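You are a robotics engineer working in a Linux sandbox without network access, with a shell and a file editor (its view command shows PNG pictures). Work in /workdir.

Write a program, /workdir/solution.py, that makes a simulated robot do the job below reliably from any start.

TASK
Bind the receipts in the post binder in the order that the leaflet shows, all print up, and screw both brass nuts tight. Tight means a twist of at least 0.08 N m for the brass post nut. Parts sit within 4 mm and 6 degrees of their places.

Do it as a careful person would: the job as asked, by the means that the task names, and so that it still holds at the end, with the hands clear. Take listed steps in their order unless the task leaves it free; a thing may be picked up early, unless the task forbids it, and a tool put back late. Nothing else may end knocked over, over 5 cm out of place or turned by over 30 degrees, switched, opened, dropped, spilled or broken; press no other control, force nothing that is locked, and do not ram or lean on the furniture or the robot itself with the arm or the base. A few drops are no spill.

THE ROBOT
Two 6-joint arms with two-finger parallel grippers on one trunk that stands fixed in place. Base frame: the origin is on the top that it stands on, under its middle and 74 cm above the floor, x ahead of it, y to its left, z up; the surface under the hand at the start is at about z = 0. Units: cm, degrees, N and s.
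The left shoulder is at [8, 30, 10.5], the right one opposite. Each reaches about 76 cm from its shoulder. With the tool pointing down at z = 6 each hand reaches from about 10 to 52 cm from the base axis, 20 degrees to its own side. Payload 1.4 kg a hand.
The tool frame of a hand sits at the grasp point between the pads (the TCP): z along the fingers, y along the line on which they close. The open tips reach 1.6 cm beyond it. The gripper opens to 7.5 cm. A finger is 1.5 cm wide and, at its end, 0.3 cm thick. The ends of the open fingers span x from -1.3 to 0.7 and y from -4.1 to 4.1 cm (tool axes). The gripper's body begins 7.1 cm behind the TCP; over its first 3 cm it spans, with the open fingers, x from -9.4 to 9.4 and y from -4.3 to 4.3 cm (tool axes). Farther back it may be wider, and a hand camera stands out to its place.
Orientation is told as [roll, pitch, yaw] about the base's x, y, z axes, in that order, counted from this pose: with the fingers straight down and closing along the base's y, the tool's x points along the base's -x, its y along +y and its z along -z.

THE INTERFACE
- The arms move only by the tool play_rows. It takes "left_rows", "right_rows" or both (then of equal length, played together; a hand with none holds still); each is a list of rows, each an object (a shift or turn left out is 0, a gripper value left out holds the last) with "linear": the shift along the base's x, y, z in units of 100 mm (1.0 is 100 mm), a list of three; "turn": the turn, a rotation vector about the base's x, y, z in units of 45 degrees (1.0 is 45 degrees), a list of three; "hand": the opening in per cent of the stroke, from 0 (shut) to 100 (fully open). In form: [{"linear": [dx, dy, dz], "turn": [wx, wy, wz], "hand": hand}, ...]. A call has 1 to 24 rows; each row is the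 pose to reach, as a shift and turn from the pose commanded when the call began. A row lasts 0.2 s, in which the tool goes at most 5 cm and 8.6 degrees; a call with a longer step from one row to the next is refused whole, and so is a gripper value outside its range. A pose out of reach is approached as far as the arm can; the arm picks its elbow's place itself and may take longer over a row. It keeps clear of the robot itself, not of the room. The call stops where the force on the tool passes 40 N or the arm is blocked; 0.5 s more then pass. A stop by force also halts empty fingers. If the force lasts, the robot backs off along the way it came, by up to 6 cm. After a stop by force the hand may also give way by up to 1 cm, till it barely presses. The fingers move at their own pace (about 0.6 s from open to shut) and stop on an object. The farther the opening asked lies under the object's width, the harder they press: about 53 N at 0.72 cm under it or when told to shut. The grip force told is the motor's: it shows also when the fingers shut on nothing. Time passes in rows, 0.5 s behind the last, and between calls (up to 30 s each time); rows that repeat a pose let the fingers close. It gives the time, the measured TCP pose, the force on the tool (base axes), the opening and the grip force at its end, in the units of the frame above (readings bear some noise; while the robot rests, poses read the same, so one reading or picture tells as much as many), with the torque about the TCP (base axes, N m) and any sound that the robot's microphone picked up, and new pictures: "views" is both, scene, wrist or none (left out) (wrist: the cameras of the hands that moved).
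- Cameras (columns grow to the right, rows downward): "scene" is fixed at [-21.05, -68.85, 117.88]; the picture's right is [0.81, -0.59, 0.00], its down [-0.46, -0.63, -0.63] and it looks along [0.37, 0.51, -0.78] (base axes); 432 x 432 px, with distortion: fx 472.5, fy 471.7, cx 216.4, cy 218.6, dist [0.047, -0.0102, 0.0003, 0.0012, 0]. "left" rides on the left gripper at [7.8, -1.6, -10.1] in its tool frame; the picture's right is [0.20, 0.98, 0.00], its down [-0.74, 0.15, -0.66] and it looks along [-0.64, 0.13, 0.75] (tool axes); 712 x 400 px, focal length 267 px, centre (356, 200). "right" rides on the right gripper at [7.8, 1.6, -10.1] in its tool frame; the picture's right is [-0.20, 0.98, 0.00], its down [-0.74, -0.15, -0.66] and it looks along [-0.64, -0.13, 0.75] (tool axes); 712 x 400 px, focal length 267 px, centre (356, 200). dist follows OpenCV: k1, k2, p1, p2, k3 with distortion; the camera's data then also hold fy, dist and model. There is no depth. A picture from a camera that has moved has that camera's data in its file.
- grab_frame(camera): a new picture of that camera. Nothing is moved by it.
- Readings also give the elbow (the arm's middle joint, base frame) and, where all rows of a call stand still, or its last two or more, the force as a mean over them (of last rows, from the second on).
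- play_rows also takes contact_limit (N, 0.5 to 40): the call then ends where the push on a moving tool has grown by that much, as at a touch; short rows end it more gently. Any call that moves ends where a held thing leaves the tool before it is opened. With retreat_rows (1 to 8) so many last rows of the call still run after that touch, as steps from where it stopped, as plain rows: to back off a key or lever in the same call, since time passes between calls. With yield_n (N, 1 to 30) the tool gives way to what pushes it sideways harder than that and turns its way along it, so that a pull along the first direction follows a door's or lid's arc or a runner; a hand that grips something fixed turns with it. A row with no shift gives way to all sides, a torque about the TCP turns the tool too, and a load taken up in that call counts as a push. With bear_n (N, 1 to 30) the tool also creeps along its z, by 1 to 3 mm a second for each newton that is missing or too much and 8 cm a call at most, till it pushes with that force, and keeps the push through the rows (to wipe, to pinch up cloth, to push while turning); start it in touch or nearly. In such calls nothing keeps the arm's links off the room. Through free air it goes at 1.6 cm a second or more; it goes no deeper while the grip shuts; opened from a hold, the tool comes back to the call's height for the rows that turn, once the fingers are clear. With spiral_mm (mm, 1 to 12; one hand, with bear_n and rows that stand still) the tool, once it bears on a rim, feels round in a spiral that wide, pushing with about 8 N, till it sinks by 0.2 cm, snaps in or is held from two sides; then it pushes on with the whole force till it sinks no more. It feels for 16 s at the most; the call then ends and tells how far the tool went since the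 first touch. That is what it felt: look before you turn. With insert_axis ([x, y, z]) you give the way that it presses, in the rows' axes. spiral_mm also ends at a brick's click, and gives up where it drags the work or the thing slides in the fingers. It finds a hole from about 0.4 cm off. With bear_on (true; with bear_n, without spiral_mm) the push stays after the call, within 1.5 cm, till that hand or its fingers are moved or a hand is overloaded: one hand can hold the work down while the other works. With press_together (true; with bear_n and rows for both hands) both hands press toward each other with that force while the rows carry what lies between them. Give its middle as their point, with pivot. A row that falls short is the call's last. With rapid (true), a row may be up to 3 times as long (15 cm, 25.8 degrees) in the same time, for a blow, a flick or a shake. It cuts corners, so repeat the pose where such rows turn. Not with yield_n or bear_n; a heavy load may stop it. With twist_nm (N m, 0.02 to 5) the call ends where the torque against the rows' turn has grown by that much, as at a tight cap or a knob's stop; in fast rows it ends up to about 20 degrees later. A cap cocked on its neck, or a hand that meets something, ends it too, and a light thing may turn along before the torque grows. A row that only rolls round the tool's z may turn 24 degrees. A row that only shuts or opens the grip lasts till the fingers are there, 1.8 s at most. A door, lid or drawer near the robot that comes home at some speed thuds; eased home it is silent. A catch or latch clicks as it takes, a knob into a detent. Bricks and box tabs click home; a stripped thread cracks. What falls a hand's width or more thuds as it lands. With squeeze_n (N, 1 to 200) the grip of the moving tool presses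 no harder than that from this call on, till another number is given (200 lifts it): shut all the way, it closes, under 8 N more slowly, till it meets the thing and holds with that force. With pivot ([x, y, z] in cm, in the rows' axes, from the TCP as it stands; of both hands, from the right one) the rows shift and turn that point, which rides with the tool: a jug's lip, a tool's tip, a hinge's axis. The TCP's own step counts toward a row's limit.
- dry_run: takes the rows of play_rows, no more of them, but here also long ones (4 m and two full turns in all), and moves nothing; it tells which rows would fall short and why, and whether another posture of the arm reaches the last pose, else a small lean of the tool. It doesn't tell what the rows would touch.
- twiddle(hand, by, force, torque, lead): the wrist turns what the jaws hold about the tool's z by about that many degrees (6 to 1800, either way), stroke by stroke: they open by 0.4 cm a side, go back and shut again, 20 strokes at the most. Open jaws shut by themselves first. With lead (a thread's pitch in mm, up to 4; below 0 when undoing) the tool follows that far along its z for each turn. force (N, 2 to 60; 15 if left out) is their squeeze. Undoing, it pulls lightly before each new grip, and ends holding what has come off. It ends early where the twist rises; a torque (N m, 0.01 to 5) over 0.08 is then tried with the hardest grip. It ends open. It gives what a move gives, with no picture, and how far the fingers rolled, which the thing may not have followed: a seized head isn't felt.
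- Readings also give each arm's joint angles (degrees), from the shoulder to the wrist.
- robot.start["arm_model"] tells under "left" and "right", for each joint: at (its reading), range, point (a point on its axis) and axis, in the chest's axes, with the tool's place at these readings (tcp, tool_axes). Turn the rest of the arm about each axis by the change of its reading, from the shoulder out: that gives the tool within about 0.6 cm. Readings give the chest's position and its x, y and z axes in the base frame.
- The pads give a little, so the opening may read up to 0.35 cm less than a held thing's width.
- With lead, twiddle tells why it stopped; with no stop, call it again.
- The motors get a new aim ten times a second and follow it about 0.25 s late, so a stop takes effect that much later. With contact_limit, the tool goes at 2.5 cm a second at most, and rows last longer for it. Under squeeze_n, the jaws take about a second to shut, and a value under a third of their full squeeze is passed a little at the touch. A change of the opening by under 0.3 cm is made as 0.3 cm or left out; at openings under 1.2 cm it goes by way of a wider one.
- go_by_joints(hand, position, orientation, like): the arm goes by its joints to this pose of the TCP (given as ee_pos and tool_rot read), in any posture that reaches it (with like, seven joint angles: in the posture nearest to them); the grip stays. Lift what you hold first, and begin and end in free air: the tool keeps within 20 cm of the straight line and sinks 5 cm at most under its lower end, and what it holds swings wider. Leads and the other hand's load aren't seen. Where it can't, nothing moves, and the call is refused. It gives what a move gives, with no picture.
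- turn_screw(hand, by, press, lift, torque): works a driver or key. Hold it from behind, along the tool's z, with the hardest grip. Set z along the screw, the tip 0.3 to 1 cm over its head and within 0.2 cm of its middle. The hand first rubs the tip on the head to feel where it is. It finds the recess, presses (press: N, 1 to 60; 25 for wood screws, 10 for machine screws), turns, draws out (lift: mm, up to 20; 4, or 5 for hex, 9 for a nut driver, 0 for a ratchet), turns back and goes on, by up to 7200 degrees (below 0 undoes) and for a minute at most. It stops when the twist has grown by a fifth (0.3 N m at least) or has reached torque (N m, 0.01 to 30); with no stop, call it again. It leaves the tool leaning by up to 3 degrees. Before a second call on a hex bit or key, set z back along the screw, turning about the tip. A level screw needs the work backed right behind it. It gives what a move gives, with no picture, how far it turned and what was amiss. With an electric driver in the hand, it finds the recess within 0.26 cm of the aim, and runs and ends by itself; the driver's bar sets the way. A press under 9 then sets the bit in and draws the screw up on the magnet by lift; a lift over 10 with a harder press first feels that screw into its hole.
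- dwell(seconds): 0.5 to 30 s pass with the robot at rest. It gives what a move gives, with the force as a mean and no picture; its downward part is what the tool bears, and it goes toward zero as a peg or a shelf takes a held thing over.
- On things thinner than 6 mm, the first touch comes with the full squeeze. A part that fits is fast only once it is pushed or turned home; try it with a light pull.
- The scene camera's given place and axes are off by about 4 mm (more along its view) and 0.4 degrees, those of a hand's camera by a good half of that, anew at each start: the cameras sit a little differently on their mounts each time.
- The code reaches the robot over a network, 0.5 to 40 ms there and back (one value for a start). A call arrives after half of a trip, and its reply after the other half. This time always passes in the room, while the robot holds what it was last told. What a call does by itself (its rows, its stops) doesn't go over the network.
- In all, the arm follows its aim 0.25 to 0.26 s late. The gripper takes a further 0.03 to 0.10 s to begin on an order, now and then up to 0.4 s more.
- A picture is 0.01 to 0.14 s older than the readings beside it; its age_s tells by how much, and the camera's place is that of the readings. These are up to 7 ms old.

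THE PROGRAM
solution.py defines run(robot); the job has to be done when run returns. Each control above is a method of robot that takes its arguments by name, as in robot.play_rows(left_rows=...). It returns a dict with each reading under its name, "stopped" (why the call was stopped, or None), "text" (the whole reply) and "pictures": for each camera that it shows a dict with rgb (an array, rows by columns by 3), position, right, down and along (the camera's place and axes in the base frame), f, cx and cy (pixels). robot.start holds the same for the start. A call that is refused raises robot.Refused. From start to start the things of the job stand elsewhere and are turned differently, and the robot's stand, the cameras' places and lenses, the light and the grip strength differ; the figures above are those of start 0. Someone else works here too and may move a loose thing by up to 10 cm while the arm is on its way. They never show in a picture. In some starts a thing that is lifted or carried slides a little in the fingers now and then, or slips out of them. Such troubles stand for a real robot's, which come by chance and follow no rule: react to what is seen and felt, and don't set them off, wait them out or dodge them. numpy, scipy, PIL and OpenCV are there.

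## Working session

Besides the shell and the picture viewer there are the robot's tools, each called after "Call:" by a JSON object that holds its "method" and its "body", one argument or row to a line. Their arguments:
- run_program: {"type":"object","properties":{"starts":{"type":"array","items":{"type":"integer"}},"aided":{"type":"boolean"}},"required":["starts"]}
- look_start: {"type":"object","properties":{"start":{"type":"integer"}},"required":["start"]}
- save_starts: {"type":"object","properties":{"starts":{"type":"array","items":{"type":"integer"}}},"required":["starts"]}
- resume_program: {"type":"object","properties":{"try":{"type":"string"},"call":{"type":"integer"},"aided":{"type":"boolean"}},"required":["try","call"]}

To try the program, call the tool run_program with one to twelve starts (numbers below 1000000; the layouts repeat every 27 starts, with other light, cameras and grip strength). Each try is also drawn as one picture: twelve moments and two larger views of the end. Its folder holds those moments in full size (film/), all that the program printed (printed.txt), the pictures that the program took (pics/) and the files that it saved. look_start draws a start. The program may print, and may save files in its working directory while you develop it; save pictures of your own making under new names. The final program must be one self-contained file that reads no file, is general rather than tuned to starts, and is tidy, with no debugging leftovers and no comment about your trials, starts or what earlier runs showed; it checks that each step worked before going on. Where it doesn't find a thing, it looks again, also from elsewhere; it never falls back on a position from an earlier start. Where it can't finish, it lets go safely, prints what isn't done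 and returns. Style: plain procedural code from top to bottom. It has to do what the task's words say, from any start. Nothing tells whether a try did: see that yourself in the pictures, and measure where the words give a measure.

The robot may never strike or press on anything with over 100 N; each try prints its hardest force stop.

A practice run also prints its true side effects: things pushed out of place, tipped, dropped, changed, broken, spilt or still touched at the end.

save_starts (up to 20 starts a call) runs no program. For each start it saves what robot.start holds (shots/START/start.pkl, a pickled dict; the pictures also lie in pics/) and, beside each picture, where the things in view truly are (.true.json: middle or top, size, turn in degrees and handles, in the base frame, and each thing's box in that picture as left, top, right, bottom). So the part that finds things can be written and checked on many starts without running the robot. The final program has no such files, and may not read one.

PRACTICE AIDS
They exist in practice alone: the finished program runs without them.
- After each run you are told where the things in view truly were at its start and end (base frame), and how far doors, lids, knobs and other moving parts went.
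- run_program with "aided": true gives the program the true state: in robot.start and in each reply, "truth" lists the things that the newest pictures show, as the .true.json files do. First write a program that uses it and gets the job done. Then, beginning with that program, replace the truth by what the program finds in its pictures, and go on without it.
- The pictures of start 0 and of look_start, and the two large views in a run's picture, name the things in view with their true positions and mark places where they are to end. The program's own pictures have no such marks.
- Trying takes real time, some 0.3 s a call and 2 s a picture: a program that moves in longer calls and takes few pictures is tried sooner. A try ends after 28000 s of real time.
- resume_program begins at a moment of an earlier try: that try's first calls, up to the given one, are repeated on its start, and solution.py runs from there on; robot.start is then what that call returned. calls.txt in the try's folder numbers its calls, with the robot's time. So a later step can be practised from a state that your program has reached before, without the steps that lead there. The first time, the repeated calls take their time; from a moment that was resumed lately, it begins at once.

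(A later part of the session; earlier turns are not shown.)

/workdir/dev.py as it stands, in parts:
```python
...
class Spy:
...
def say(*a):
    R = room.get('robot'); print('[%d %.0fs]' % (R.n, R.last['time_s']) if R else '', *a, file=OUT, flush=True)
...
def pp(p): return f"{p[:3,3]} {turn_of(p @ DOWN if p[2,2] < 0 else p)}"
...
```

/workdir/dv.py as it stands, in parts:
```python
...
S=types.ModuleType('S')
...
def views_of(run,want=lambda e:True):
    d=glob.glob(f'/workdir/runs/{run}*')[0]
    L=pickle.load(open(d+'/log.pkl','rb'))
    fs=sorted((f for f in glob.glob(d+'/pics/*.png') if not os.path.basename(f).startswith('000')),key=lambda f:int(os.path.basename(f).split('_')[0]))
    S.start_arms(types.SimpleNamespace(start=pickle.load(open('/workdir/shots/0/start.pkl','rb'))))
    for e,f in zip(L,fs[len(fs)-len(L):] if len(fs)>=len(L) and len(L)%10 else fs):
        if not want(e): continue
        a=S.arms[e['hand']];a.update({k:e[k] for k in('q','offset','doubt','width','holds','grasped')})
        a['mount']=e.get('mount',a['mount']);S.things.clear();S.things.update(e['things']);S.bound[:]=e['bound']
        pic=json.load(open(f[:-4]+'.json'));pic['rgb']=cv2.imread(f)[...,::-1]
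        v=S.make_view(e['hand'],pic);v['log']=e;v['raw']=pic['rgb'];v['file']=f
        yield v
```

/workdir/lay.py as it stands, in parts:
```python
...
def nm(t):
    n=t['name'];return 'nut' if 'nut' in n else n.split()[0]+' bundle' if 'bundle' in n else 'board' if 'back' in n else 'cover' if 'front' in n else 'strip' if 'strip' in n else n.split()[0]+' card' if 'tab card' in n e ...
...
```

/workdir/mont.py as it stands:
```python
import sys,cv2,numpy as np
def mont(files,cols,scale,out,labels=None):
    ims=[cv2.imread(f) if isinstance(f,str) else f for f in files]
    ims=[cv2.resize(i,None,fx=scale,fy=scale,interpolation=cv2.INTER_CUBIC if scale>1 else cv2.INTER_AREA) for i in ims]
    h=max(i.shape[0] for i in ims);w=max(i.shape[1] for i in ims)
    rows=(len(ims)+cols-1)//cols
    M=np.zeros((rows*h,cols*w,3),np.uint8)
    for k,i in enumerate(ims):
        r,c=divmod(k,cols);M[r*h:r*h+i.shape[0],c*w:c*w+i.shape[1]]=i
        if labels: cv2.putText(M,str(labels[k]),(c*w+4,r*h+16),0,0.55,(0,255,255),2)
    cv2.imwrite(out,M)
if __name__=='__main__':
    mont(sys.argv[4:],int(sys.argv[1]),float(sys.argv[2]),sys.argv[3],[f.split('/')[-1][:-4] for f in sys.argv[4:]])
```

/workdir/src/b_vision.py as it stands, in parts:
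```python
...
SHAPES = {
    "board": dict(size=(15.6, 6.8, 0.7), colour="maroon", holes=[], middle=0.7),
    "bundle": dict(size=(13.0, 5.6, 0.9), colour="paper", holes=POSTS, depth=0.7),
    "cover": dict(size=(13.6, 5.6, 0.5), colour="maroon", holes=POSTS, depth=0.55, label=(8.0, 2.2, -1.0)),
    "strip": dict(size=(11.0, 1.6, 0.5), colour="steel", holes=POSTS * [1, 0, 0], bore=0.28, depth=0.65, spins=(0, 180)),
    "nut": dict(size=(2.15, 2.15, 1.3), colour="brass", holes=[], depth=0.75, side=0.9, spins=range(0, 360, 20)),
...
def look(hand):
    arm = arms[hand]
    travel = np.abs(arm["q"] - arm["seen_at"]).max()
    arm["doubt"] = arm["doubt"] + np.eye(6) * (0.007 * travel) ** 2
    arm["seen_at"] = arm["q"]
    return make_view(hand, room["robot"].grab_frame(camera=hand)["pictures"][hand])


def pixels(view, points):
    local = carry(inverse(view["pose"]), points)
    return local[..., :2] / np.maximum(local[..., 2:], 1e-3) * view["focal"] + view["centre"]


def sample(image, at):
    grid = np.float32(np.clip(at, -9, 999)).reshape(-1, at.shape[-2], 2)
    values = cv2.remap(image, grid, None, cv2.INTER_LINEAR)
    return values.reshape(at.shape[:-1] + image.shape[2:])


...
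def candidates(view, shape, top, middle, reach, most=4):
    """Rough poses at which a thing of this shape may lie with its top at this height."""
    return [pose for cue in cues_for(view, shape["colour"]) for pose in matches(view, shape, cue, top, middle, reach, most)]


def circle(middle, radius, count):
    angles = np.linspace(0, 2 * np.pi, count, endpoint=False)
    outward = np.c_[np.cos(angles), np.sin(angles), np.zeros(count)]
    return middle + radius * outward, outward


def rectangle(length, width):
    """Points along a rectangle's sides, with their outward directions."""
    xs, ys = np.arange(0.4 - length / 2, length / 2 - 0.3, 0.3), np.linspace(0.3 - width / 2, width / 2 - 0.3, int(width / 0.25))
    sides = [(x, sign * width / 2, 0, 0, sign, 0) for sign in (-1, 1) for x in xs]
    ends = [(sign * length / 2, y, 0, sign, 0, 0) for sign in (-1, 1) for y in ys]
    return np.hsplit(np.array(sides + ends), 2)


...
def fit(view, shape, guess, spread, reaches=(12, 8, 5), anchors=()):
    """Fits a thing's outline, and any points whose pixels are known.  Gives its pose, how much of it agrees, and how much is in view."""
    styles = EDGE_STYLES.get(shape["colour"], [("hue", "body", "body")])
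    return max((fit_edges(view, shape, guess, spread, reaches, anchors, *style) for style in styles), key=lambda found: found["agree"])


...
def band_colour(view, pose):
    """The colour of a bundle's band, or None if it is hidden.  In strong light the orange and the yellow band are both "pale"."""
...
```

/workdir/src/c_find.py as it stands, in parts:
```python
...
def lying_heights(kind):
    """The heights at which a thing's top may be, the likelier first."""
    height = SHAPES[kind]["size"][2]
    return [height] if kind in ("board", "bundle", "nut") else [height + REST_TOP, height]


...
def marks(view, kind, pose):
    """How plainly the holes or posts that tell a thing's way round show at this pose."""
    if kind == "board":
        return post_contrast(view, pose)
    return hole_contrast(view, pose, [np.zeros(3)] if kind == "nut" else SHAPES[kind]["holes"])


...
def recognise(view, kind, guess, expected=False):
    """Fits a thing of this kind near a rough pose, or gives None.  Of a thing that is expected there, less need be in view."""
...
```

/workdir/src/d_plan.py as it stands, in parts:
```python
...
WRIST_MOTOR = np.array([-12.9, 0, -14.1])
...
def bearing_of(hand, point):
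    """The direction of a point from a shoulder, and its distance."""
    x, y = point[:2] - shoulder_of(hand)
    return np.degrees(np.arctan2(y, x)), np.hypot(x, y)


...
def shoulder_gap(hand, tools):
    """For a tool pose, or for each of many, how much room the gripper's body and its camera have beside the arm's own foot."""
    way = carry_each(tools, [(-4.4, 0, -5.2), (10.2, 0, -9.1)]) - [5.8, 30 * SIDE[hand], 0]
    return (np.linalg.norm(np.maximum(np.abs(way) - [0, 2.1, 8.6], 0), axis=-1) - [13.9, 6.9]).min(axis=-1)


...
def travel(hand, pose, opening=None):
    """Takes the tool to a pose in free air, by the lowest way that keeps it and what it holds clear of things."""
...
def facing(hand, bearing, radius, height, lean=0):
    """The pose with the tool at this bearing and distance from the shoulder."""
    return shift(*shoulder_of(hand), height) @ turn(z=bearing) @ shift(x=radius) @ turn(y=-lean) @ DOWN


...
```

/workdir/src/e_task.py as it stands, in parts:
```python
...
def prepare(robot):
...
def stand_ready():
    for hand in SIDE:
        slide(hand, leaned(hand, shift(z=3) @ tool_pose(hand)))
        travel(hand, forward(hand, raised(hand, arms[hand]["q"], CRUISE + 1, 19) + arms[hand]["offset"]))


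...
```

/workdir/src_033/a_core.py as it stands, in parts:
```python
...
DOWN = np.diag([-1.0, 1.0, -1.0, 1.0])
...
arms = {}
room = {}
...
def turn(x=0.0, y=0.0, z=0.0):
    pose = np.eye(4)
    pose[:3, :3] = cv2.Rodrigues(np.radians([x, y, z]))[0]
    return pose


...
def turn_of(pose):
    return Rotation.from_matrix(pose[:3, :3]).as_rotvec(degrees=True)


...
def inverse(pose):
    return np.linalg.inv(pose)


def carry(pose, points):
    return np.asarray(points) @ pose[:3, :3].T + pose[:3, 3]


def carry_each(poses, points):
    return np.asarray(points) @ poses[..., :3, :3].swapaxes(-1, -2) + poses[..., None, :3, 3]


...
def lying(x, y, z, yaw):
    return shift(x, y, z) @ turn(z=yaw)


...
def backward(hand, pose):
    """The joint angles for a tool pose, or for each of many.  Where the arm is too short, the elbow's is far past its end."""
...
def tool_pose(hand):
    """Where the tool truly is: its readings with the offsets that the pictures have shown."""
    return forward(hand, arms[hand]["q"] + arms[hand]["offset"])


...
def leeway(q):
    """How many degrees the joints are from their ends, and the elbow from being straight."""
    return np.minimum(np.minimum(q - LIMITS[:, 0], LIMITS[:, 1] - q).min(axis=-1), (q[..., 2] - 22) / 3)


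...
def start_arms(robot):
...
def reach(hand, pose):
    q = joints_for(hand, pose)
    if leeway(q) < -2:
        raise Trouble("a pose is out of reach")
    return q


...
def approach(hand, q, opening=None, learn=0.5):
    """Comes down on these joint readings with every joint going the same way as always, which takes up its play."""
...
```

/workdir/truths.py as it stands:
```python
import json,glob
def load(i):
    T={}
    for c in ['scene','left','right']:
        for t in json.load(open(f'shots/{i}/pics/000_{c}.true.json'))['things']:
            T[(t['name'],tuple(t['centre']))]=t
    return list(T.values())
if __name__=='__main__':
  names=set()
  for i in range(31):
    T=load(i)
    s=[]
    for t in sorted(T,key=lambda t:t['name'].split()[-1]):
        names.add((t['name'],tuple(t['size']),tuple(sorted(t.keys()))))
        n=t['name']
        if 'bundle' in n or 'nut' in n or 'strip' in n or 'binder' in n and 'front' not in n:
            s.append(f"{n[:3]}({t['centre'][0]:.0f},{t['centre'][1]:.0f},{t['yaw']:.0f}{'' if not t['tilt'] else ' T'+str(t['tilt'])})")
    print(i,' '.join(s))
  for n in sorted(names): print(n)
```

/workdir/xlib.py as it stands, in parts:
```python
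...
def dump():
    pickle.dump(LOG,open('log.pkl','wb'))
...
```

```bash
cd /workdir && sed -n '/^def band_colour/,/^def /p;/^def face_hues/,/^def /p;/^def spot/,/^def /p;/^HUES/,/^$/p;/^BLEACH/p;/^def tab_colour/,/^def /p' src/b_vision.py | cut -c1-200
```

```text
HUES = dict(paper=[(0.02, -0.03)], red=[(0.92, -0.05), (0.7, -0.03)], orange=[(0.56, -0.66), (0.34, -0.48)],
            yellow=[(0.15, -0.92), (0.04, -0.52), (0.02, -0.3)], green=[(-0.6, -0.58)], blue=[(-0.3, 0.6), (-0.18, 0.38)],
            maroon=[(0.4, 0.04)])
BAND_HUES = dict(red=-3, orange=-44, yellow=-85, green=-136, blue=116)  # the bands' colours as angles in that plane
METALS = dict(steel=[(0.01, -0.02)], brass=[(0.25, -0.85)])
BLEACHING = ("orange", "yellow")  # in strong light these cards take on the table's hue, and show only by their glow
BLEACHING = ("orange", "yellow")  # in strong light these cards take on the table's hue, and show only by their glow
# Which cue and which edges to seek at first, and which edges at last: a thing's sides may or may not look like its face.
EDGE_STYLES = dict(maroon=[("hue", "body", "body"), ("hue", "face", "both")], paper=[("light", "face", "both"), ("light", "body", "both")],
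                   steel=[("hue", "body", "body"), ("hue", "face", "body"), ("hue", "face", "face"), ("glow", "face", "face")],
                   brass=[("hue", "face", "both"), ("hue", "body", "both"), ("glow", "face", "both")],
                   **dict.fromkeys(BLEACHING, [("hue", "body", "body"), ("glow", "body", "body")]))

def spot(view, image, pose, middle, radius):
    """The mean of an image over a disc on a thing's face, or None if that is hidden."""
    points = np.vstack([circle(np.array(middle), radius * part, 8)[0] for part in (0.5, 1)])
    at = pixels(view, carry(pose, points))[None]
    return sample(image, at)[0].mean(axis=0) if sample(view["clear"], at).min() > 0.99 else None


def hole_contrast(view, pose, holes):
def face_hues(view, shape, pose):
    """The hues of those halves of a thing's face that are in view."""
    length, width, _ = shape["size"]
    halves = []
    for sign in (-1, 1):
        points = [[sign * x * length + shape["middle"], y * width, 0] for x in (0.2, 0.33, 0.39, 0.45) for y in (-0.4, -0.15, 0.1, 0.4)]
        at = pixels(view, carry(pose, points))[None]
        halves.append(sample(view["hue"], at)[0][sample(view["clear"], at)[0] > 0.99])
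    return [np.median(hues, axis=0) for hues in halves if len(hues) >= 3]


def shows_colour(view, shape, pose):
def tab_colour(view, pose):
    """The colour of the card that has its tab where a card at this pose shows one, or None."""
    differences = {}
    for colour in ORDER:
        face, tab = (spot(view, view["rgb"], pose, (x, SHAPES[colour + " card"]["tab"], 0), 0.25) for x in (5.9, 7.1))
        if face is not None and tab is not None:
            differences[colour] = np.linalg.norm(face - tab)
    ranked = sorted(differences, key=differences.get)
    return ranked[0] if len(ranked) > 2 and 2.5 * differences[ranked[0]] + 5 < differences[ranked[1]] else None


def bears_label(view, pose):
def band_colour(view, pose):
    """The colour of a bundle's band, or None if it is hidden.  In strong light the orange and the yellow band are both "pale"."""
    hues = [spot(view, view["hue"], pose, (0, y, 0), 0.6) for y in (-2, -1, 0, 1, 2)]
    hues = [hue for hue in hues if hue is not None]
    if not hues:
        return None
    hue = np.median(hues, axis=0) - HUES["paper"][0]
    colour = min(ORDER, key=lambda colour: abs(wrap(np.degrees(np.arctan2(hue[1], hue[0])) - BAND_HUES[colour])))
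    return "pale" if np.linalg.norm(hue) < (0.45 if colour == "yellow" else 0.15) else colour


def fit_fingers(view, step):
```

```bash
cd /workdir && cat > t86.py <<'E'
from dv import *
# for each look of a run: where is the true thing in the picture, and why is it (not) recognised
run,kind,x,y=sys.argv[1],sys.argv[2],float(sys.argv[3]),float(sys.argv[4]);lo,hi=map(int,sys.argv[5:7])
ims=[]
for v in views_of(run,lambda e:lo<=e['n']<=hi and e['tag']=='look_at'):
    top=S.lying_heights(kind)[0]
    u=S.pixels(v,np.array([[x,y,top]]))[0]
    depth=S.carry(S.inverse(v['pose']),[x,y,top])[2]
    if not(0<u[0]<712 and 0<u[1]<400 and depth>0): continue
    middle=v['pose'][:3,3]+22*v['pose'][:3,2]
    c=[g for g in S.candidates(v,S.SHAPES[kind],top,middle,26,5)]
    near=[g for g in c if np.hypot(g[0,3]-x,g[1,3]-y)<4]
    res=[]
    for g in near:
        f=S.recognise(v,kind,g)
        f0=S.fit(v,S.SHAPES[kind],g,[1,1,1,4,4,5])
        res.append((f is not None,round(f0['agree'],2),round(f0['seen'],2),round(S.marks(v,kind,f0['pose']),2),S.band_colour(v,f0['pose']) if kind=='bundle' else ''))
    print(v['log']['n'],v['log']['hand'],u.round(),'clear %.1f'%v['clear'][int(u[1]),int(u[0])],'from middle %.0f'%np.hypot(*(middle[:2]-[x,y])),len(c),res)
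    im=v['raw'][...,::-1].copy();cv2.circle(im,tuple(np.int32(u)),6,(255,0,255),2);im=cv2.resize(im,None,fx=.45,fy=.45,interpolation=cv2.INTER_AREA);cv2.putText(im,str(v['log']['n']),(2,12),0,.5,(255,0,0));ims.append(im)
mont(ims[:20],4,1,'v/a.png')
E
python t86.py 034_start291 bundle 18.7 -43 0 310 2>&1 | cut -c1-200 | head -50
```

```text
7 left [ 45. 246.] clear 1.0 from middle 43 5 []
94 left [ 51. 223.] clear 1.0 from middle 41 5 []
165 left [229. 331.] clear 0.0 from middle 45 5 []
171 right [358. 147.] clear 1.0 from middle 3 5 [(True, np.float64(1.0), np.float64(0.72), np.float32(2.28), 'pale')]
173 right [151.  80.] clear 1.0 from middle 18 5 [(True, np.float64(0.9), np.float64(0.6), np.float32(1.76), 'pale')]
193 right [253. 134.] clear 1.0 from middle 10 5 [(True, np.float64(0.87), np.float64(1.0), np.float32(1.83), 'orange')]
304 right [433.  69.] clear 1.0 from middle 10 5 [(True, np.float64(1.0), np.float64(0.84), np.float32(1.76), 'pale')]
```

View /workdir/v/a.png

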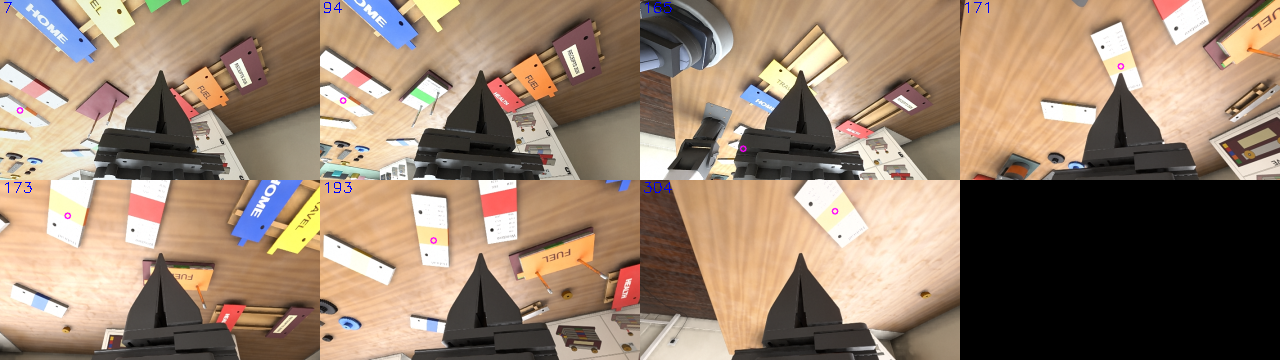

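View /workdir/v/b.png

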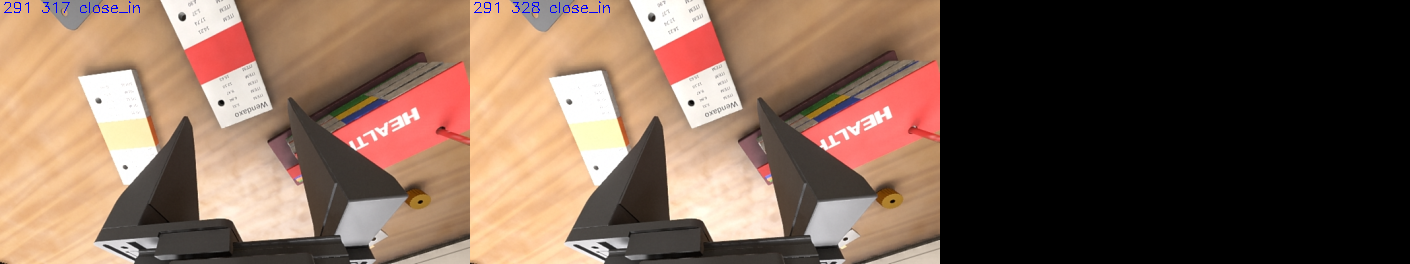

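```bash
cd /workdir && grep -l "bands.pkl" t*.py; cat $(grep -l "bands.pkl" t*.py | head -1) | cut -c1-220 | head -30; sed -n '/^def make_view/,/^def /p;/^def hue_of/,/^def /p;/^def learn_cast/,/^def /p;/^SHAPES/,/^$/p' src/b_vision.py | cut -c1-200; grep -n "^def " src/b_vision.py | cut -c1-120
```

```text
t52.py
t53.py
from dv import *
from lay import nm
out=[]
for d in sorted(glob.glob('runs/031*')+glob.glob('runs/029*')):
    run=d.split('/')[1];T=[t for t in json.load(open(d+'/layout.json')) if 'bundle' in t['name']];k=0
    try:
      for v in views_of(run,lambda e:e['tag'] in('look_at','close_in') and len(e['bound'])<10 and e['n']<500):
        k+=1
        if k>36: break
        for name,p in list(S.things.items()):
            if 'bundle' not in name: continue
            u=S.pixels(v,p[None,:3,3])[0]
            if not(60<u[0]<650 and 20<u[1]<330): continue
            t=min(T,key=lambda t:np.linalg.norm(p[:2,3]-t['centre'][:2]))
            if np.linalg.norm(p[:2,3]-t['centre'][:2])>4: continue
            f=S.recognise(v,'bundle',p,True)
            if f is None: continue
            hs=[S.spot(v,v['hue'],f['pose'],(0,y,0),.6) for y in(-2,-1,0,1,2)];rs=[S.spot(v,v['rgb'],f['pose'],(0,y,0),.6) for y in(-2,-1,0,1,2)]
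            ps=[S.spot(v,v['rgb'],f['pose'],(x,y,0),.3) for x in(-2.2,2.2) for y in(-2,0)]
            hs=[h for h in hs if h is not None];rs=[h for h in rs if h is not None];ps=[h for h in ps if h is not None]
            if hs and ps: out.append((run,v['log']['n'],nm(t),name,np.median(hs,axis=0),np.median(rs,axis=0),np.median(ps,axis=0),S.arms[v['hand']]['cast'].copy(),S.band_colour(v,f['pose'])))
    except Exception as e: print(run,repr(e))
pickle.dump(out,open('bands.pkl','wb'))
SHAPES = {
    "board": dict(size=(15.6, 6.8, 0.7), colour="maroon", holes=[], middle=0.7),
    "bundle": dict(size=(13.0, 5.6, 0.9), colour="paper", holes=POSTS, depth=0.7),
    "cover": dict(size=(13.6, 5.6, 0.5), colour="maroon", holes=POSTS, depth=0.55, label=(8.0, 2.2, -1.0)),
    "strip": dict(size=(11.0, 1.6, 0.5), colour="steel", holes=POSTS * [1, 0, 0], bore=0.28, depth=0.65, spins=(0, 180)),
    "nut": dict(size=(2.15, 2.15, 1.3), colour="brass", holes=[], depth=0.75, side=0.9, spins=range(0, 360, 20)),
}
for number, colour in enumerate(ORDER):
    SHAPES[colour + " card"] = dict(size=(13.0, 5.6, 0.2), colour=colour, holes=POSTS, depth=0.55, tab=2.2 - 1.1 * number)
for shape in SHAPES.values():
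    shape.setdefault("middle", 0.0)
    shape.setdefault("bore", 0.33)
    shape.setdefault("spins", (0,))

def make_view(hand, picture):
    """A picture with its camera's pose, its colours freed of the cast that the table shows, and two measures of brightness.

    Its light is its blue set against the table's, its glow is its red and green set against all that is near."""
    arm = arms[hand]
    pose, centre = tool_pose(hand) @ arm["mount"], np.array([picture["cx"], picture["cy"]])
    smooth = cv2.GaussianBlur(np.float32(picture["rgb"]), (0, 0), 0.6)
    logs = np.log(smooth + 10)
    hue = logs[..., [0, 2]] - logs[..., [1]]
    overexposed = np.clip((smooth[..., 0] - 243) / 8, 0, 1) * np.clip((0.8 - smooth[..., 2] / smooth[..., 0]) / 0.1, 0, 1)
    hue[..., 0] += overexposed * np.clip((245 - smooth[..., 1]) / 150, 0, 0.25)
    wooden = np.linalg.norm(hue - WOOD, axis=2)[::8, ::8] < 0.15
    rays = np.dstack([*np.meshgrid(np.arange(0, 712, 8) - centre[0], np.arange(0, 400, 8) - centre[1]), np.full(wooden.shape, picture["f"])])
    ahead, _, up = np.moveaxis(rays @ pose[:3, :3].T, -1, 0)
    table = wooden & (np.abs(pose[0, 3] - pose[2, 3] * ahead / np.minimum(up, -1) - LEAFLET_FOOT / 2) < LEAFLET_FOOT / 2)
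    if table.mean() > 0.1:
        arm["cast"] = np.median(hue[::8, ::8][table], axis=0) - WOOD
    clear = clear_of_fingers(hand, arm["width"])
    return dict(hand=hand, q=arm["q"], pose=pose, focal=picture["f"], centre=centre, clear=clear, rgb=smooth,
                hue=hue - np.float32(arm["cast"]), light=above_surroundings(logs[..., 2], wooden, 7),
                glow=6 * above_surroundings(logs[..., 0] + logs[..., 1], clear[::8, ::8], 3.5))


def look(hand):
57:def clear_of_fingers(hand, width):
67:def above_surroundings(image, weights, blur):
74:def make_view(hand, picture):
97:def look(hand):
105:def pixels(view, points):
110:def sample(image, at):
116:def likeness(view, colour):
130:def cues_for(view, colour):
138:def is_warm(hue):
142:def masks_of(shape, yaw, cell):
157:def matches(view, shape, cue, top, middle, reach, most, cell=0.45):
184:def candidates(view, shape, top, middle, reach, most=4):
189:def circle(middle, radius, count):
195:def rectangle(length, width):
203:def outline(shape, eye, edges):
222:def hole_rims(shape):
227:def find_edges(view, pose, points, outward, reach, image, signed):
251:def solve(residuals, step, spread, rounds=3, scale=0.5):
262:def fit_edges(view, shape, guess, spread, reaches, anchors, cue, rough_edges, fine_edges):
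289:def fit(view, shape, guess, spread, reaches=(12, 8, 5), anchors=()):
295:def fit_closely(view, shape, guess, spread, slides):
303:def find_rounds(view, pose, middles, rings, slack, least=0.3):
327:def spot(view, image, pose, middle, radius):
334:def hole_contrast(view, pose, holes):
345:def post_contrast(view, binder):
356:def face_hues(view, shape, pose):
367:def shows_colour(view, shape, pose):
374:def may_show_colour(view, shape, pose):
380:def tab_colour(view, pose):
391:def bears_label(view, pose):
397:def band_colour(view, pose):
408:def fit_fingers(view, step):
423:def learn_mount(hand, picture):
432:def learn_offsets(view, found, top):
```

```bash
cd /workdir && ls runs/034_start291/pics | head -5; python - <<'E'
import cv2,glob,numpy as np
ims=[]
for r in ['034_start291','033_start239','033_start216']:
    f=glob.glob(f'runs/{r}/pics/000_scene.png')
    if f: ims.append(cv2.imread(f[0]))
cv2.imwrite('v/a.png',np.hstack(ims))
E
```

```text
000_left.json
000_left.png
000_right.json
000_right.png
000_scene.json
```

View /workdir/v/a.png

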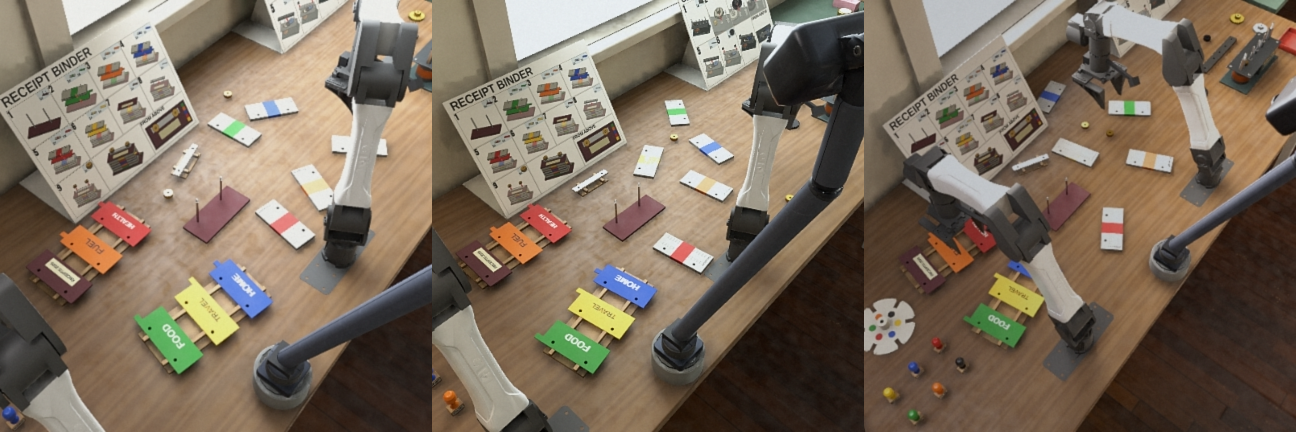

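```bash
cd /workdir && cat > t87.py <<'E'
from dv import *
from lay import nm
out=[];part=int(sys.argv[1])
for d in sorted(glob.glob('runs/031*')+glob.glob('runs/033*')+glob.glob('runs/034*')+glob.glob('runs/029*'))[part::2]:
    run=d.split('/')[1];T=[t for t in json.load(open(d+'/layout.json')) if 'bundle' in t['name'] and nm(t).split()[0] in('orange','yellow')];k=0
    try:
      for v in views_of(run,lambda e:e['tag'] in('look_at','close_in') and len(e['bound'])<10 and e['n']<500):
        k+=1
        if k>50: break
        for t in T:
            if nm(t) in S.bound: continue
            c=np.array([*t['centre'][:2],.9])
            u=S.pixels(v,c[None])[0]
            if not(30<u[0]<680 and 10<u[1]<330) or S.carry(S.inverse(v['pose']),c)[2]<0 or np.linalg.norm(c-v['pose'][:3,3])>45: continue
            f=None
            for g in S.candidates(v,S.SHAPES['bundle'],.9,c,4,1):
                if np.linalg.norm(g[:2,3]-c[:2])<3.5: f=S.recognise(v,'bundle',g,True)
            if f is None: continue
            P=f['pose'];eye=S.carry(S.inverse(P),v['pose'][:3,3]);s=np.sign(eye[1])
            def sm(img,pts):
                at=S.pixels(v,S.carry(P,pts))[None];ok=S.sample(v['clear'],at)[0]>.99
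                return np.median(S.sample(img,at)[0][ok],axis=0) if ok.sum()>=2 else None
            top=[(x,y,0) for x in(-.6,0,.6) for y in(-2,-1,0,1,2)];side=[(x,s*2.8,-.45) for x in(-1,-.5,0,.5,1)];ps=[(x,s*2.8,-.45) for x in(-3,-2.5,2.5,3)];pt=[(x,y,0) for x in(-2.2,2.2) for y in(-2,0)]
            e=S.pixels(v,S.carry(P,[(0,s*2.8,0),(0,s*2.8,-.9),(1,s*2.8,0)]));a=e[2]-e[0];a/=np.linalg.norm(a);h=abs(np.cross(a,e[1]-e[0]))*np.sign(abs(eye[1])-2.8)
            out.append(dict(run=run,n=v['log']['n'],name=nm(t),top=sm(v['rgb'],top),toph=sm(v['hue'],top),side=sm(v['rgb'],side),sideh=sm(v['hue'],side),ps=sm(v['rgb'],ps),pt=sm(v['rgb'],pt),h=h,cast=S.arms[v['hand']]['cast'].copy(),said=S.band_colour(v,P),far=np.linalg.norm(eye)))
    except Exception as e: print(run,repr(e))
pickle.dump(out,open('bands%d.pkl'%part,'wb'))
E
(timeout 560 python t87.py 0 2>&1 | tail -3 &  timeout 560 python t87.py 1 2>&1 | tail -3; wait); ls -la bands?.pkl; cat e7.py | head -40 | cut -c1-200
```

```text
/workdir/t87.py:24: DeprecationWarning: Arrays of 2-dimensional vectors are deprecated. Use arrays of 3-dimensional vectors instead. (deprecated in NumPy 2.0)
  e=S.pixels(v,S.carry(P,[(0,s*2.8,0),(0,s*2.8,-.9),(1,s*2.8,0)]));a=e[2]-e[0];a/=np.linalg.norm(a);h=abs(np.cross(a,e[1]-e[0]))*np.sign(abs(eye[1])-2.8)
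/workdir/t87.py:24: DeprecationWarning: Arrays of 2-dimensional vectors are deprecated. Use arrays of 3-dimensional vectors instead. (deprecated in NumPy 2.0)
  e=S.pixels(v,S.carry(P,[(0,s*2.8,0),(0,s*2.8,-.9),(1,s*2.8,0)]));a=e[2]-e[0];a/=np.linalg.norm(a);h=abs(np.cross(a,e[1]-e[0]))*np.sign(abs(eye[1])-2.8)
-rw-r--r-- 1 agent agent  89011 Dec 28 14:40 bands0.pkl
-rw-r--r-- 1 agent agent 109791 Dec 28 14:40 bands1.pkl
def run(robot):
    begin(robot); h = 'right'; a = arms[h]; rng = np.random.default_rng(0); out = []
    for (x, y, yaw, lean) in [(32.5, -6, 90, 0), (32.5, -20, -90, 0)]:
        goal = lying(x, y, 13, yaw) @ turn(y=-lean) @ DOWN; go(h, goal, 5.6); t = joints_for(h, goal); print(t)
        for size, parts in [(2, (.4, .7, .9, 1)), (1, (.5, 1)), (1, (1,)), (.6, (1,)), (1.5, np.linspace(.1, 1, 10))]:
            E = []; base = a['q'].copy(); W = np.array([0, 0, 0, 1, 1, 1.])
            for k in range(10):
                want = base + W * rng.uniform(-.3, .3, 6); back = want - W * (size + LAG); end = want + W * LAG
                play(h, [back, back] + [back + (end - back) * p for p in parts] + [end, end, want]); E.append(a['q'] - want)
            E = np.array(E); print('wrist', size, len(parts), E.mean(0), E.std(0))
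        e2 = np.eye(6)[1]
        for prof in [(.2, .4, .6, .8, 1, 1), np.linspace(.3, 1, 14), (1, 1), (.4, .55, .7, .85, 1, 1)]:
            E = []
            for k in range(6):
                d = np.ones(6); size = np.array([1, 1.5, 1.5, 2, 2, 2.]); back = t - d * (size + LAG); end = t + d * LAG
                play(h, [back, back, back] + [back + (end - back) * p for p in (.3, .55, .75, .9, 1)] + [end, end, t]); q = a['q'].copy()
                play(h, [q]); q1 = a['q'].copy()
                play(h, [q + e2 * 3.2 * p for p in prof]); dq = a['q'] - q1
                E.append(np.r_[dq, 10 * (forward(h, a['q']) - forward(h, q1 + e2 * dq))[:2, 3], 10 * (forward(h, q1) - forward(h, q))[:2, 3]])
            E = np.array(E); print('stroke', len(prof), E.mean(0), E.std(0))
```

```bash
cd /workdir && cat > t88.py <<'E'
import pickle,numpy as np,cv2,collections
np.set_printoptions(precision=2,suppress=True,linewidth=200)
D=pickle.load(open('bands0.pkl','rb'))+pickle.load(open('bands1.pkl','rb'))
print(len(D),collections.Counter((d['name'],d['said']) for d in D))
col={'orange bundle':(0,100,255),'yellow bundle':(0,170,0)}
def plot(fx,lims,title,sel=lambda d:True):
    im=np.full((420,420,3),255,np.uint8)
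    for d in D:
        try:
            if not sel(d): continue
            x,y=fx(d)
        except TypeError: continue
        cv2.circle(im,(int((x-lims[0])/(lims[1]-lims[0])*420),int(420-(y-lims[2])/(lims[3]-lims[2])*420)),2,col[d['name']],-1)
    cv2.putText(im,title+str(lims),(3,14),0,.42,(0,0,0));cv2.rectangle(im,(0,0),(419,419),(0,0,0));return im
def lg(c): l=np.log(c+10);return l[[0,2]]-l[1]
ims=[plot(lambda d:d['toph'],(-.2,.8,-1.2,.1),'top hue'),
plot(lambda d:d['sideh'],(-.2,.8,-1.2,.1),'side hue h>3',lambda d:d['h']>3),
plot(lambda d:(d['h'],d['sideh'][0]),(0,12,-.2,.8),'side h0 vs h'),
plot(lambda d:(d['top']/d['pt'])[1:],(.5,1.1,0,1.1),'top G,B / paper'),
plot(lambda d:((d['top']/d['pt'])[1]/(d['top']/d['pt'])[0],(d['top']/d['pt'])[2]/(d['top']/d['pt'])[0]),(.5,1.1,0,1.1),'top G/R,B/R / paper'),
plot(lambda d:lg(d['side'])-lg(d['ps']),(-.2,.8,-1.2,.1),'side - paper side h>3',lambda d:d['h']>3)]
cv2.imwrite('v/a.png',np.vstack([np.hstack(ims[:3]),np.hstack(ims[3:])]))
E
python t88.py
```

```text
526 Counter({('yellow bundle', 'yellow'): 214, ('orange bundle', 'orange'): 175, ('yellow bundle', 'pale'): 104, ('orange bundle', 'pale'): 15, ('yellow bundle', None): 12, ('orange bundle', None): 6})
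```

View /workdir/v/a.png

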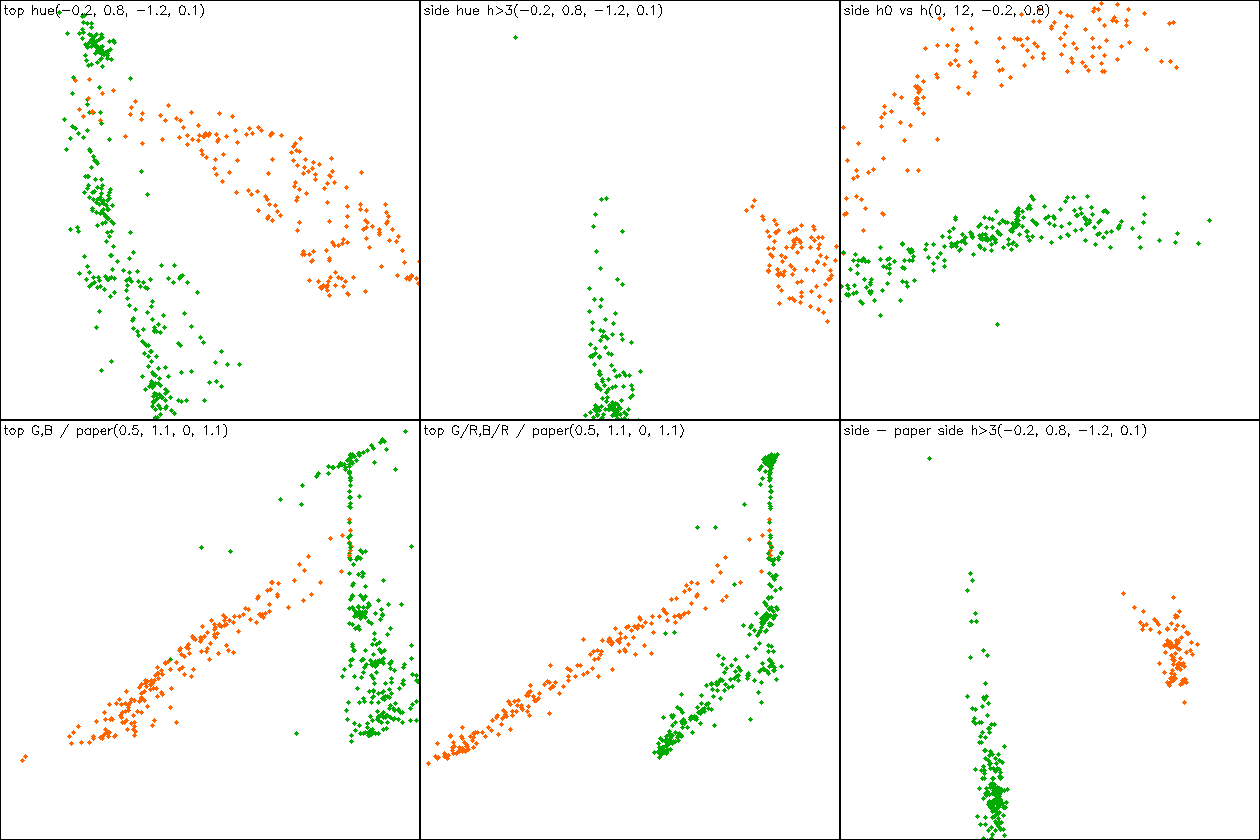

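```bash
cd /workdir && cat > x2.py <<'E'
def run(robot):
    prepare(Spy(robot)); R = room['robot']; stand_ready(); room['middle'] = 0
    try:
        shots = []
        travel('left', facing('left', -58, 30, 9, 44), 0)
        for yaw, op in [(35, 7.5), (-45, 7.5), (-45, 0), (80, 7.5), (130, 7.5)]:
            travel('right', lying(37, -7, 9, yaw) @ DOWN, op)
            approach('right', reach('right', lying(37, -7, 9, yaw) @ DOWN))
            v = look('left'); shots.append(dict(pose=v['pose'], focal=v['focal'], centre=v['centre'], rgb=np.uint8(v['rgb']), tool=tool_pose('right'), op=op))
        pickle.dump(shots, open('shots.pkl', 'wb'))
        travel('right', facing('right', -30, 25, 14)); travel('left', facing('left', -50, 26, 14), 7.5)
        rng = np.random.default_rng(0); out = []; h = 'left'
        while len(out) < 700:
            x, y, z = rng.uniform(5, 17), rng.uniform(-10, 16), rng.choice([1.7, 1.7, 4, 7, 13])
            b = bearing_of(h, np.array([x, y]))[0]
            p = lying(x, y, z, b + rng.uniform(-110, 110) * (rng.random() < .7)) @ turn(y=-rng.choice([0, 0, 16, 32, 42, -10])) @ DOWN
            if leeway(backward(h, p)) < 2 or shoulder_gap(h, p) < 0.5: continue
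            aim = arms[h]['aim']; rows = [{'linear': ((q - aim)[:3, 3] / 10).tolist(), 'turn': (turn_of(q @ inverse(aim)) / 45).tolist()} for q in (p,)]
            t = R.dry_run(left_rows=rows)['text']; out.append((p, t))
            if len(out) < 8: say(pp(p), t[:300])
        pickle.dump(out, open('trunk.pkl', 'wb'))
    except Exception: say(traceback.format_exc()); raise
E
./mk x2.py
```

```text
(no output)
```

Call:
{"method": "run_program", "body": {
  "starts": [282],
  "aided": true
}}

```text
start 282: the program ran to its end; ended at 55 s after 723 calls; force stops 0; side effects: none; picture: runs/035_start282/film.png
truly, at the start (base frame, cm): green tab card middle [22.2, 33.1, 1.4], turned 6.0 degrees; green banded receipt bundle middle [43.5, -30.9, 0.5], turned 118.0 degrees; orange tab card middle [47.2, 21.8, 1.4], turned 0.0 degrees; orange banded receipt bundle middle [25.6, -24.0, 0.5], turned -99.0 degrees; blue tab card middle [23.9, 16.0, 1.4], turned 6.0 degrees; blue banded receipt bundle middle [28.0, -40.5, 0.5], turned -91.0 degrees; red tab card middle [47.2, 13.2, 1.4], turned 0.0 degrees; red banded receipt bundle middle [18.1, -6.7, 0.5], turned -54.0 degrees; yellow tab card middle [23.1, 24.5, 1.4], turned 6.0 degrees; yellow banded receipt bundle middle [45.2, -13.7, 0.5], turned -25.0 degrees; binder front cover middle [46.5, 30.4, 1.6], turned 0.0 degrees; steel clamp strip middle [44.2, -1.0, 1.6], turned -65.0 degrees; brass post nut middle [43.2, -45.3, 0.7], turned 165.0 degrees; brass post nut middle [34.7, -35.0, 0.7], turned 76.0 degrees; card rest middle [46.5, 21.8, 0.7], turned -90.0 degrees; card rest middle [22.4, 24.5, 0.7], turned -84.0 degrees
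truly, at the end (base frame, cm): green tab card middle [22.2, 33.1, 1.4], turned 6.0 degrees; green banded receipt bundle middle [43.5, -30.9, 0.5], turned 118.0 degrees; orange tab card middle [47.2, 21.8, 1.4], turned 0.0 degrees; orange banded receipt bundle middle [25.6, -24.0, 0.5], turned -99.0 degrees; blue tab card middle [23.9, 16.0, 1.4], turned 6.0 degrees; blue banded receipt bundle middle [28.0, -40.5, 0.5], turned -91.0 degrees; red tab card middle [47.2, 13.2, 1.4], turned 0.0 degrees; red banded receipt bundle middle [18.1, -6.7, 0.5], turned -54.0 degrees; yellow tab card middle [23.1, 24.5, 1.4], turned 6.0 degrees; yellow banded receipt bundle middle [45.2, -13.7, 0.5], turned -25.0 degrees; binder front cover middle [46.5, 30.4, 1.6], turned 0.0 degrees; steel clamp strip middle [44.2, -1.0, 1.6], turned -65.0 degrees; brass post nut middle [43.2, -45.3, 0.7], turned 165.0 degrees; brass post nut middle [34.7, -35.0, 0.7], turned 76.0 degrees; card rest middle [22.4, 24.5, 0.7], turned -84.0 degrees; binder back board middle [32.6, -2.6, 4.1], turned -90.0 degrees
```

```bash
cd /workdir && head -12 runs/035_start282/notes.txt | cut -c1-420; cat > t89.py <<'E'
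from dv import *
sh=pickle.load(open('runs/035_start282/shots.pkl','rb'));ims=[]
for s in sh:
    im=s['rgb'][...,::-1].copy()
    c=S.pixels(s,S.carry(s['tool'],[(-2,0,-7)]))[0].astype(int);x0,y0=np.clip(c[0]-130,0,712-260),np.clip(c[1]-110,0,400-220)
    im=cv2.resize(im[y0:y0+220,x0:x0+260],None,fx=1.8,fy=1.8,interpolation=cv2.INTER_CUBIC)
    for P,col in((S.FINGERS,(0,255,0)),(S.PALM,(0,0,255)),(S.WRIST_MOTOR[None],(255,0,255))):
        for u in S.pixels(s,S.carry(s['tool'],P)): cv2.circle(im,tuple(np.int32((u-[x0,y0])*1.8)),2,col,-1)
    ims.append(im)
mont(ims,3,1,'v/a.png')
E
python t89.py
```

```text
[0 0s] mount left [-0.18  0.   -0.46  0.12 -0.29 -0.23] 68
[0 0s] mount right [-0.12 -0.09  0.03  0.08 -0.12 -0.09] 69
[24 54s] [12.64 -2.99  1.7 ] [  0.     0.   -78.61] every row is in reach
[25 54s] [15.95  5.77 13.  ] [-24.75 -36.92 -64.46] every row is in reach
[26 54s] [14.79 -9.93  1.7 ] [  6.77   8.42 -77.37] every row is in reach
[27 54s] [ 7.11 12.44  1.7 ] [ -36.23  -16.72 -126.34] every row is in reach
[28 54s] [ 5.34 -6.77  1.7 ] [-21.46 -38.2  -55.9 ] left hand would fall short: row 1 (row 1: the arm would meet the robot's body; short by 3.5 cm and 6.0 degrees; no clear posture reaches the last pose from here; it does with the tool turned by [10.0, 25.0, -14.0] degrees about the base axes)
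[29 54s] [ 9.6  15.93 13.  ] [  3.04   9.69 -34.73] every row is in reach
[30 54s] [13.26  0.11 13.  ] [  0.     0.   -27.62] every row is in reach
```

View /workdir/v/a.png

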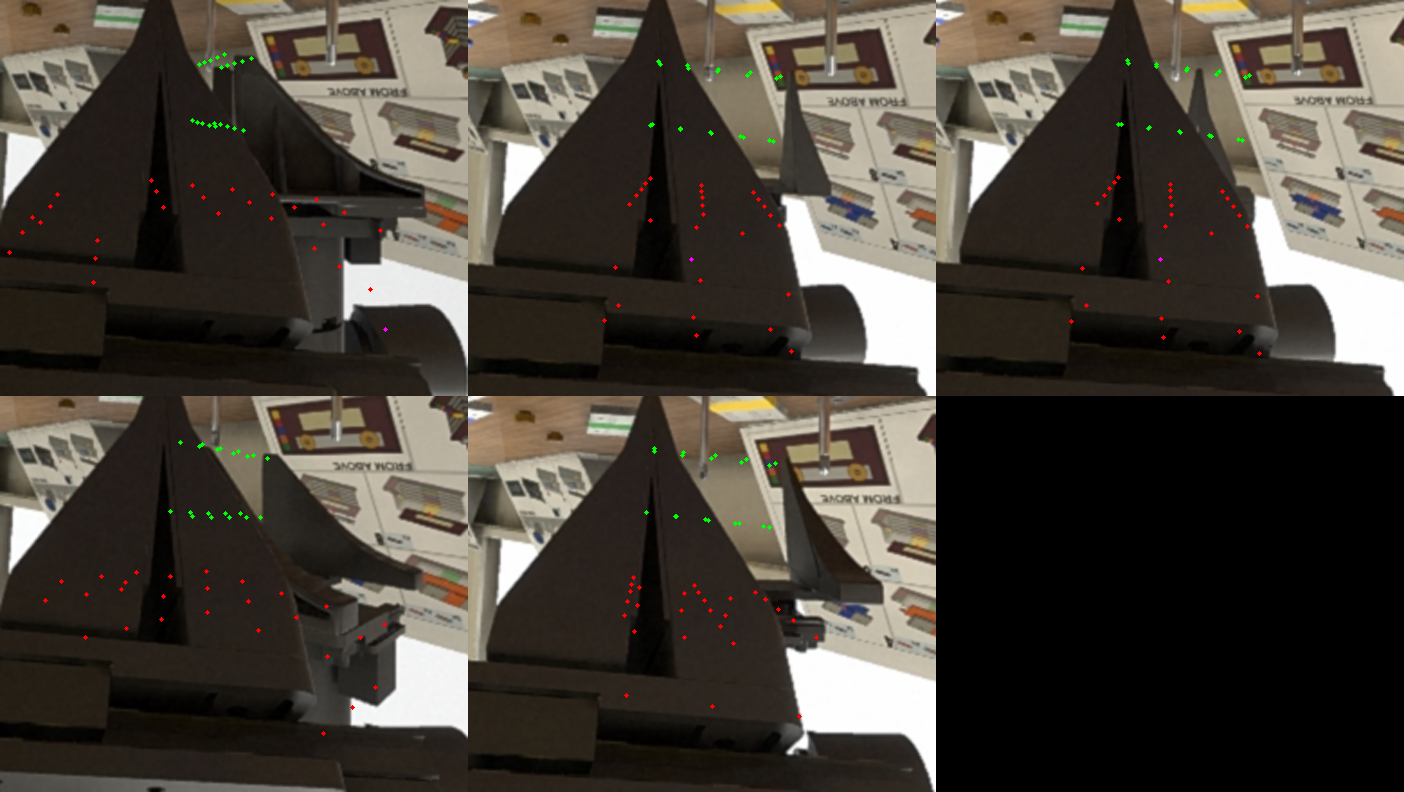

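```bash
cd /workdir && cat > t90.py <<'E'
from dv import *
import re,collections
from scipy.optimize import differential_evolution
D=pickle.load(open('runs/035_start282/trunk.pkl','rb'))
print(collections.Counter(re.sub(r'[-0-9.]+','N',t)[:85] for p,t in D).most_common(6))
P=np.array([p for p,t in D]);bad=np.array(['body' in t for p,t in D])
S.start_arms(types.SimpleNamespace(start=pickle.load(open('/workdir/shots/0/start.pkl','rb'))))
C=S.carry_each(P,[(-4.4,0,-5.2),(10.2,0,-9.1),(0,0,0)])
im=np.full((500,1500,3),255,np.uint8)
for k in range(3):
    for c,b in zip(C[:,k],bad): cv2.circle(im,(int(500*k+np.hypot(*c[:2])*20),int(480-c[2]*18)),2,(0,0,255) if b else (0,160,0),-1)
    for r in range(0,25,5): cv2.putText(im,str(r),(500*k+r*20,495),0,.4,(0,0,0));cv2.putText(im,str(r),(500*k,480-r*18),0,.4,(0,0,0))
cv2.imwrite('v/a.png',im)
def gap(v):
    x0,top,r1,r2,r3=v
    d=np.linalg.norm(np.stack([C[...,0]-x0,C[...,1],np.maximum(C[...,2]-top,0)],-1),axis=-1)
    return (d-[r1,r2,r3]).min(axis=1)
def loss(v):
    g=gap(v);return np.logaddexp(0,np.where(bad,g,-g)*4).sum()
r=differential_evolution(loss,[(-4,4),(0,25),(5,18),(3,12),(3,12)],seed=0,tol=1e-4);g=gap(r.x)
print(r.x,r.fun,bad.sum(),'wrong',((g<0)!=bad).sum(),np.sort(g[bad])[-12:],np.sort(g[~bad])[:12])
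E
python t90.py
```

```text
[('every row is in reach', 531), ("left hand would fall short: row N (row N: the arm would meet the robot's body; short ", 169)]
[-3.2   3.4  14.25  8.56 11.97] 353.6077918720739 169 wrong 65 [1.31 1.35 1.39 1.42 1.61 2.64 4.03 6.64 7.18 7.2  7.77 9.18] [-2.72 -1.59 -1.5  -1.12 -1.09 -0.97 -0.9  -0.85 -0.83 -0.68 -0.68 -0.67]
```

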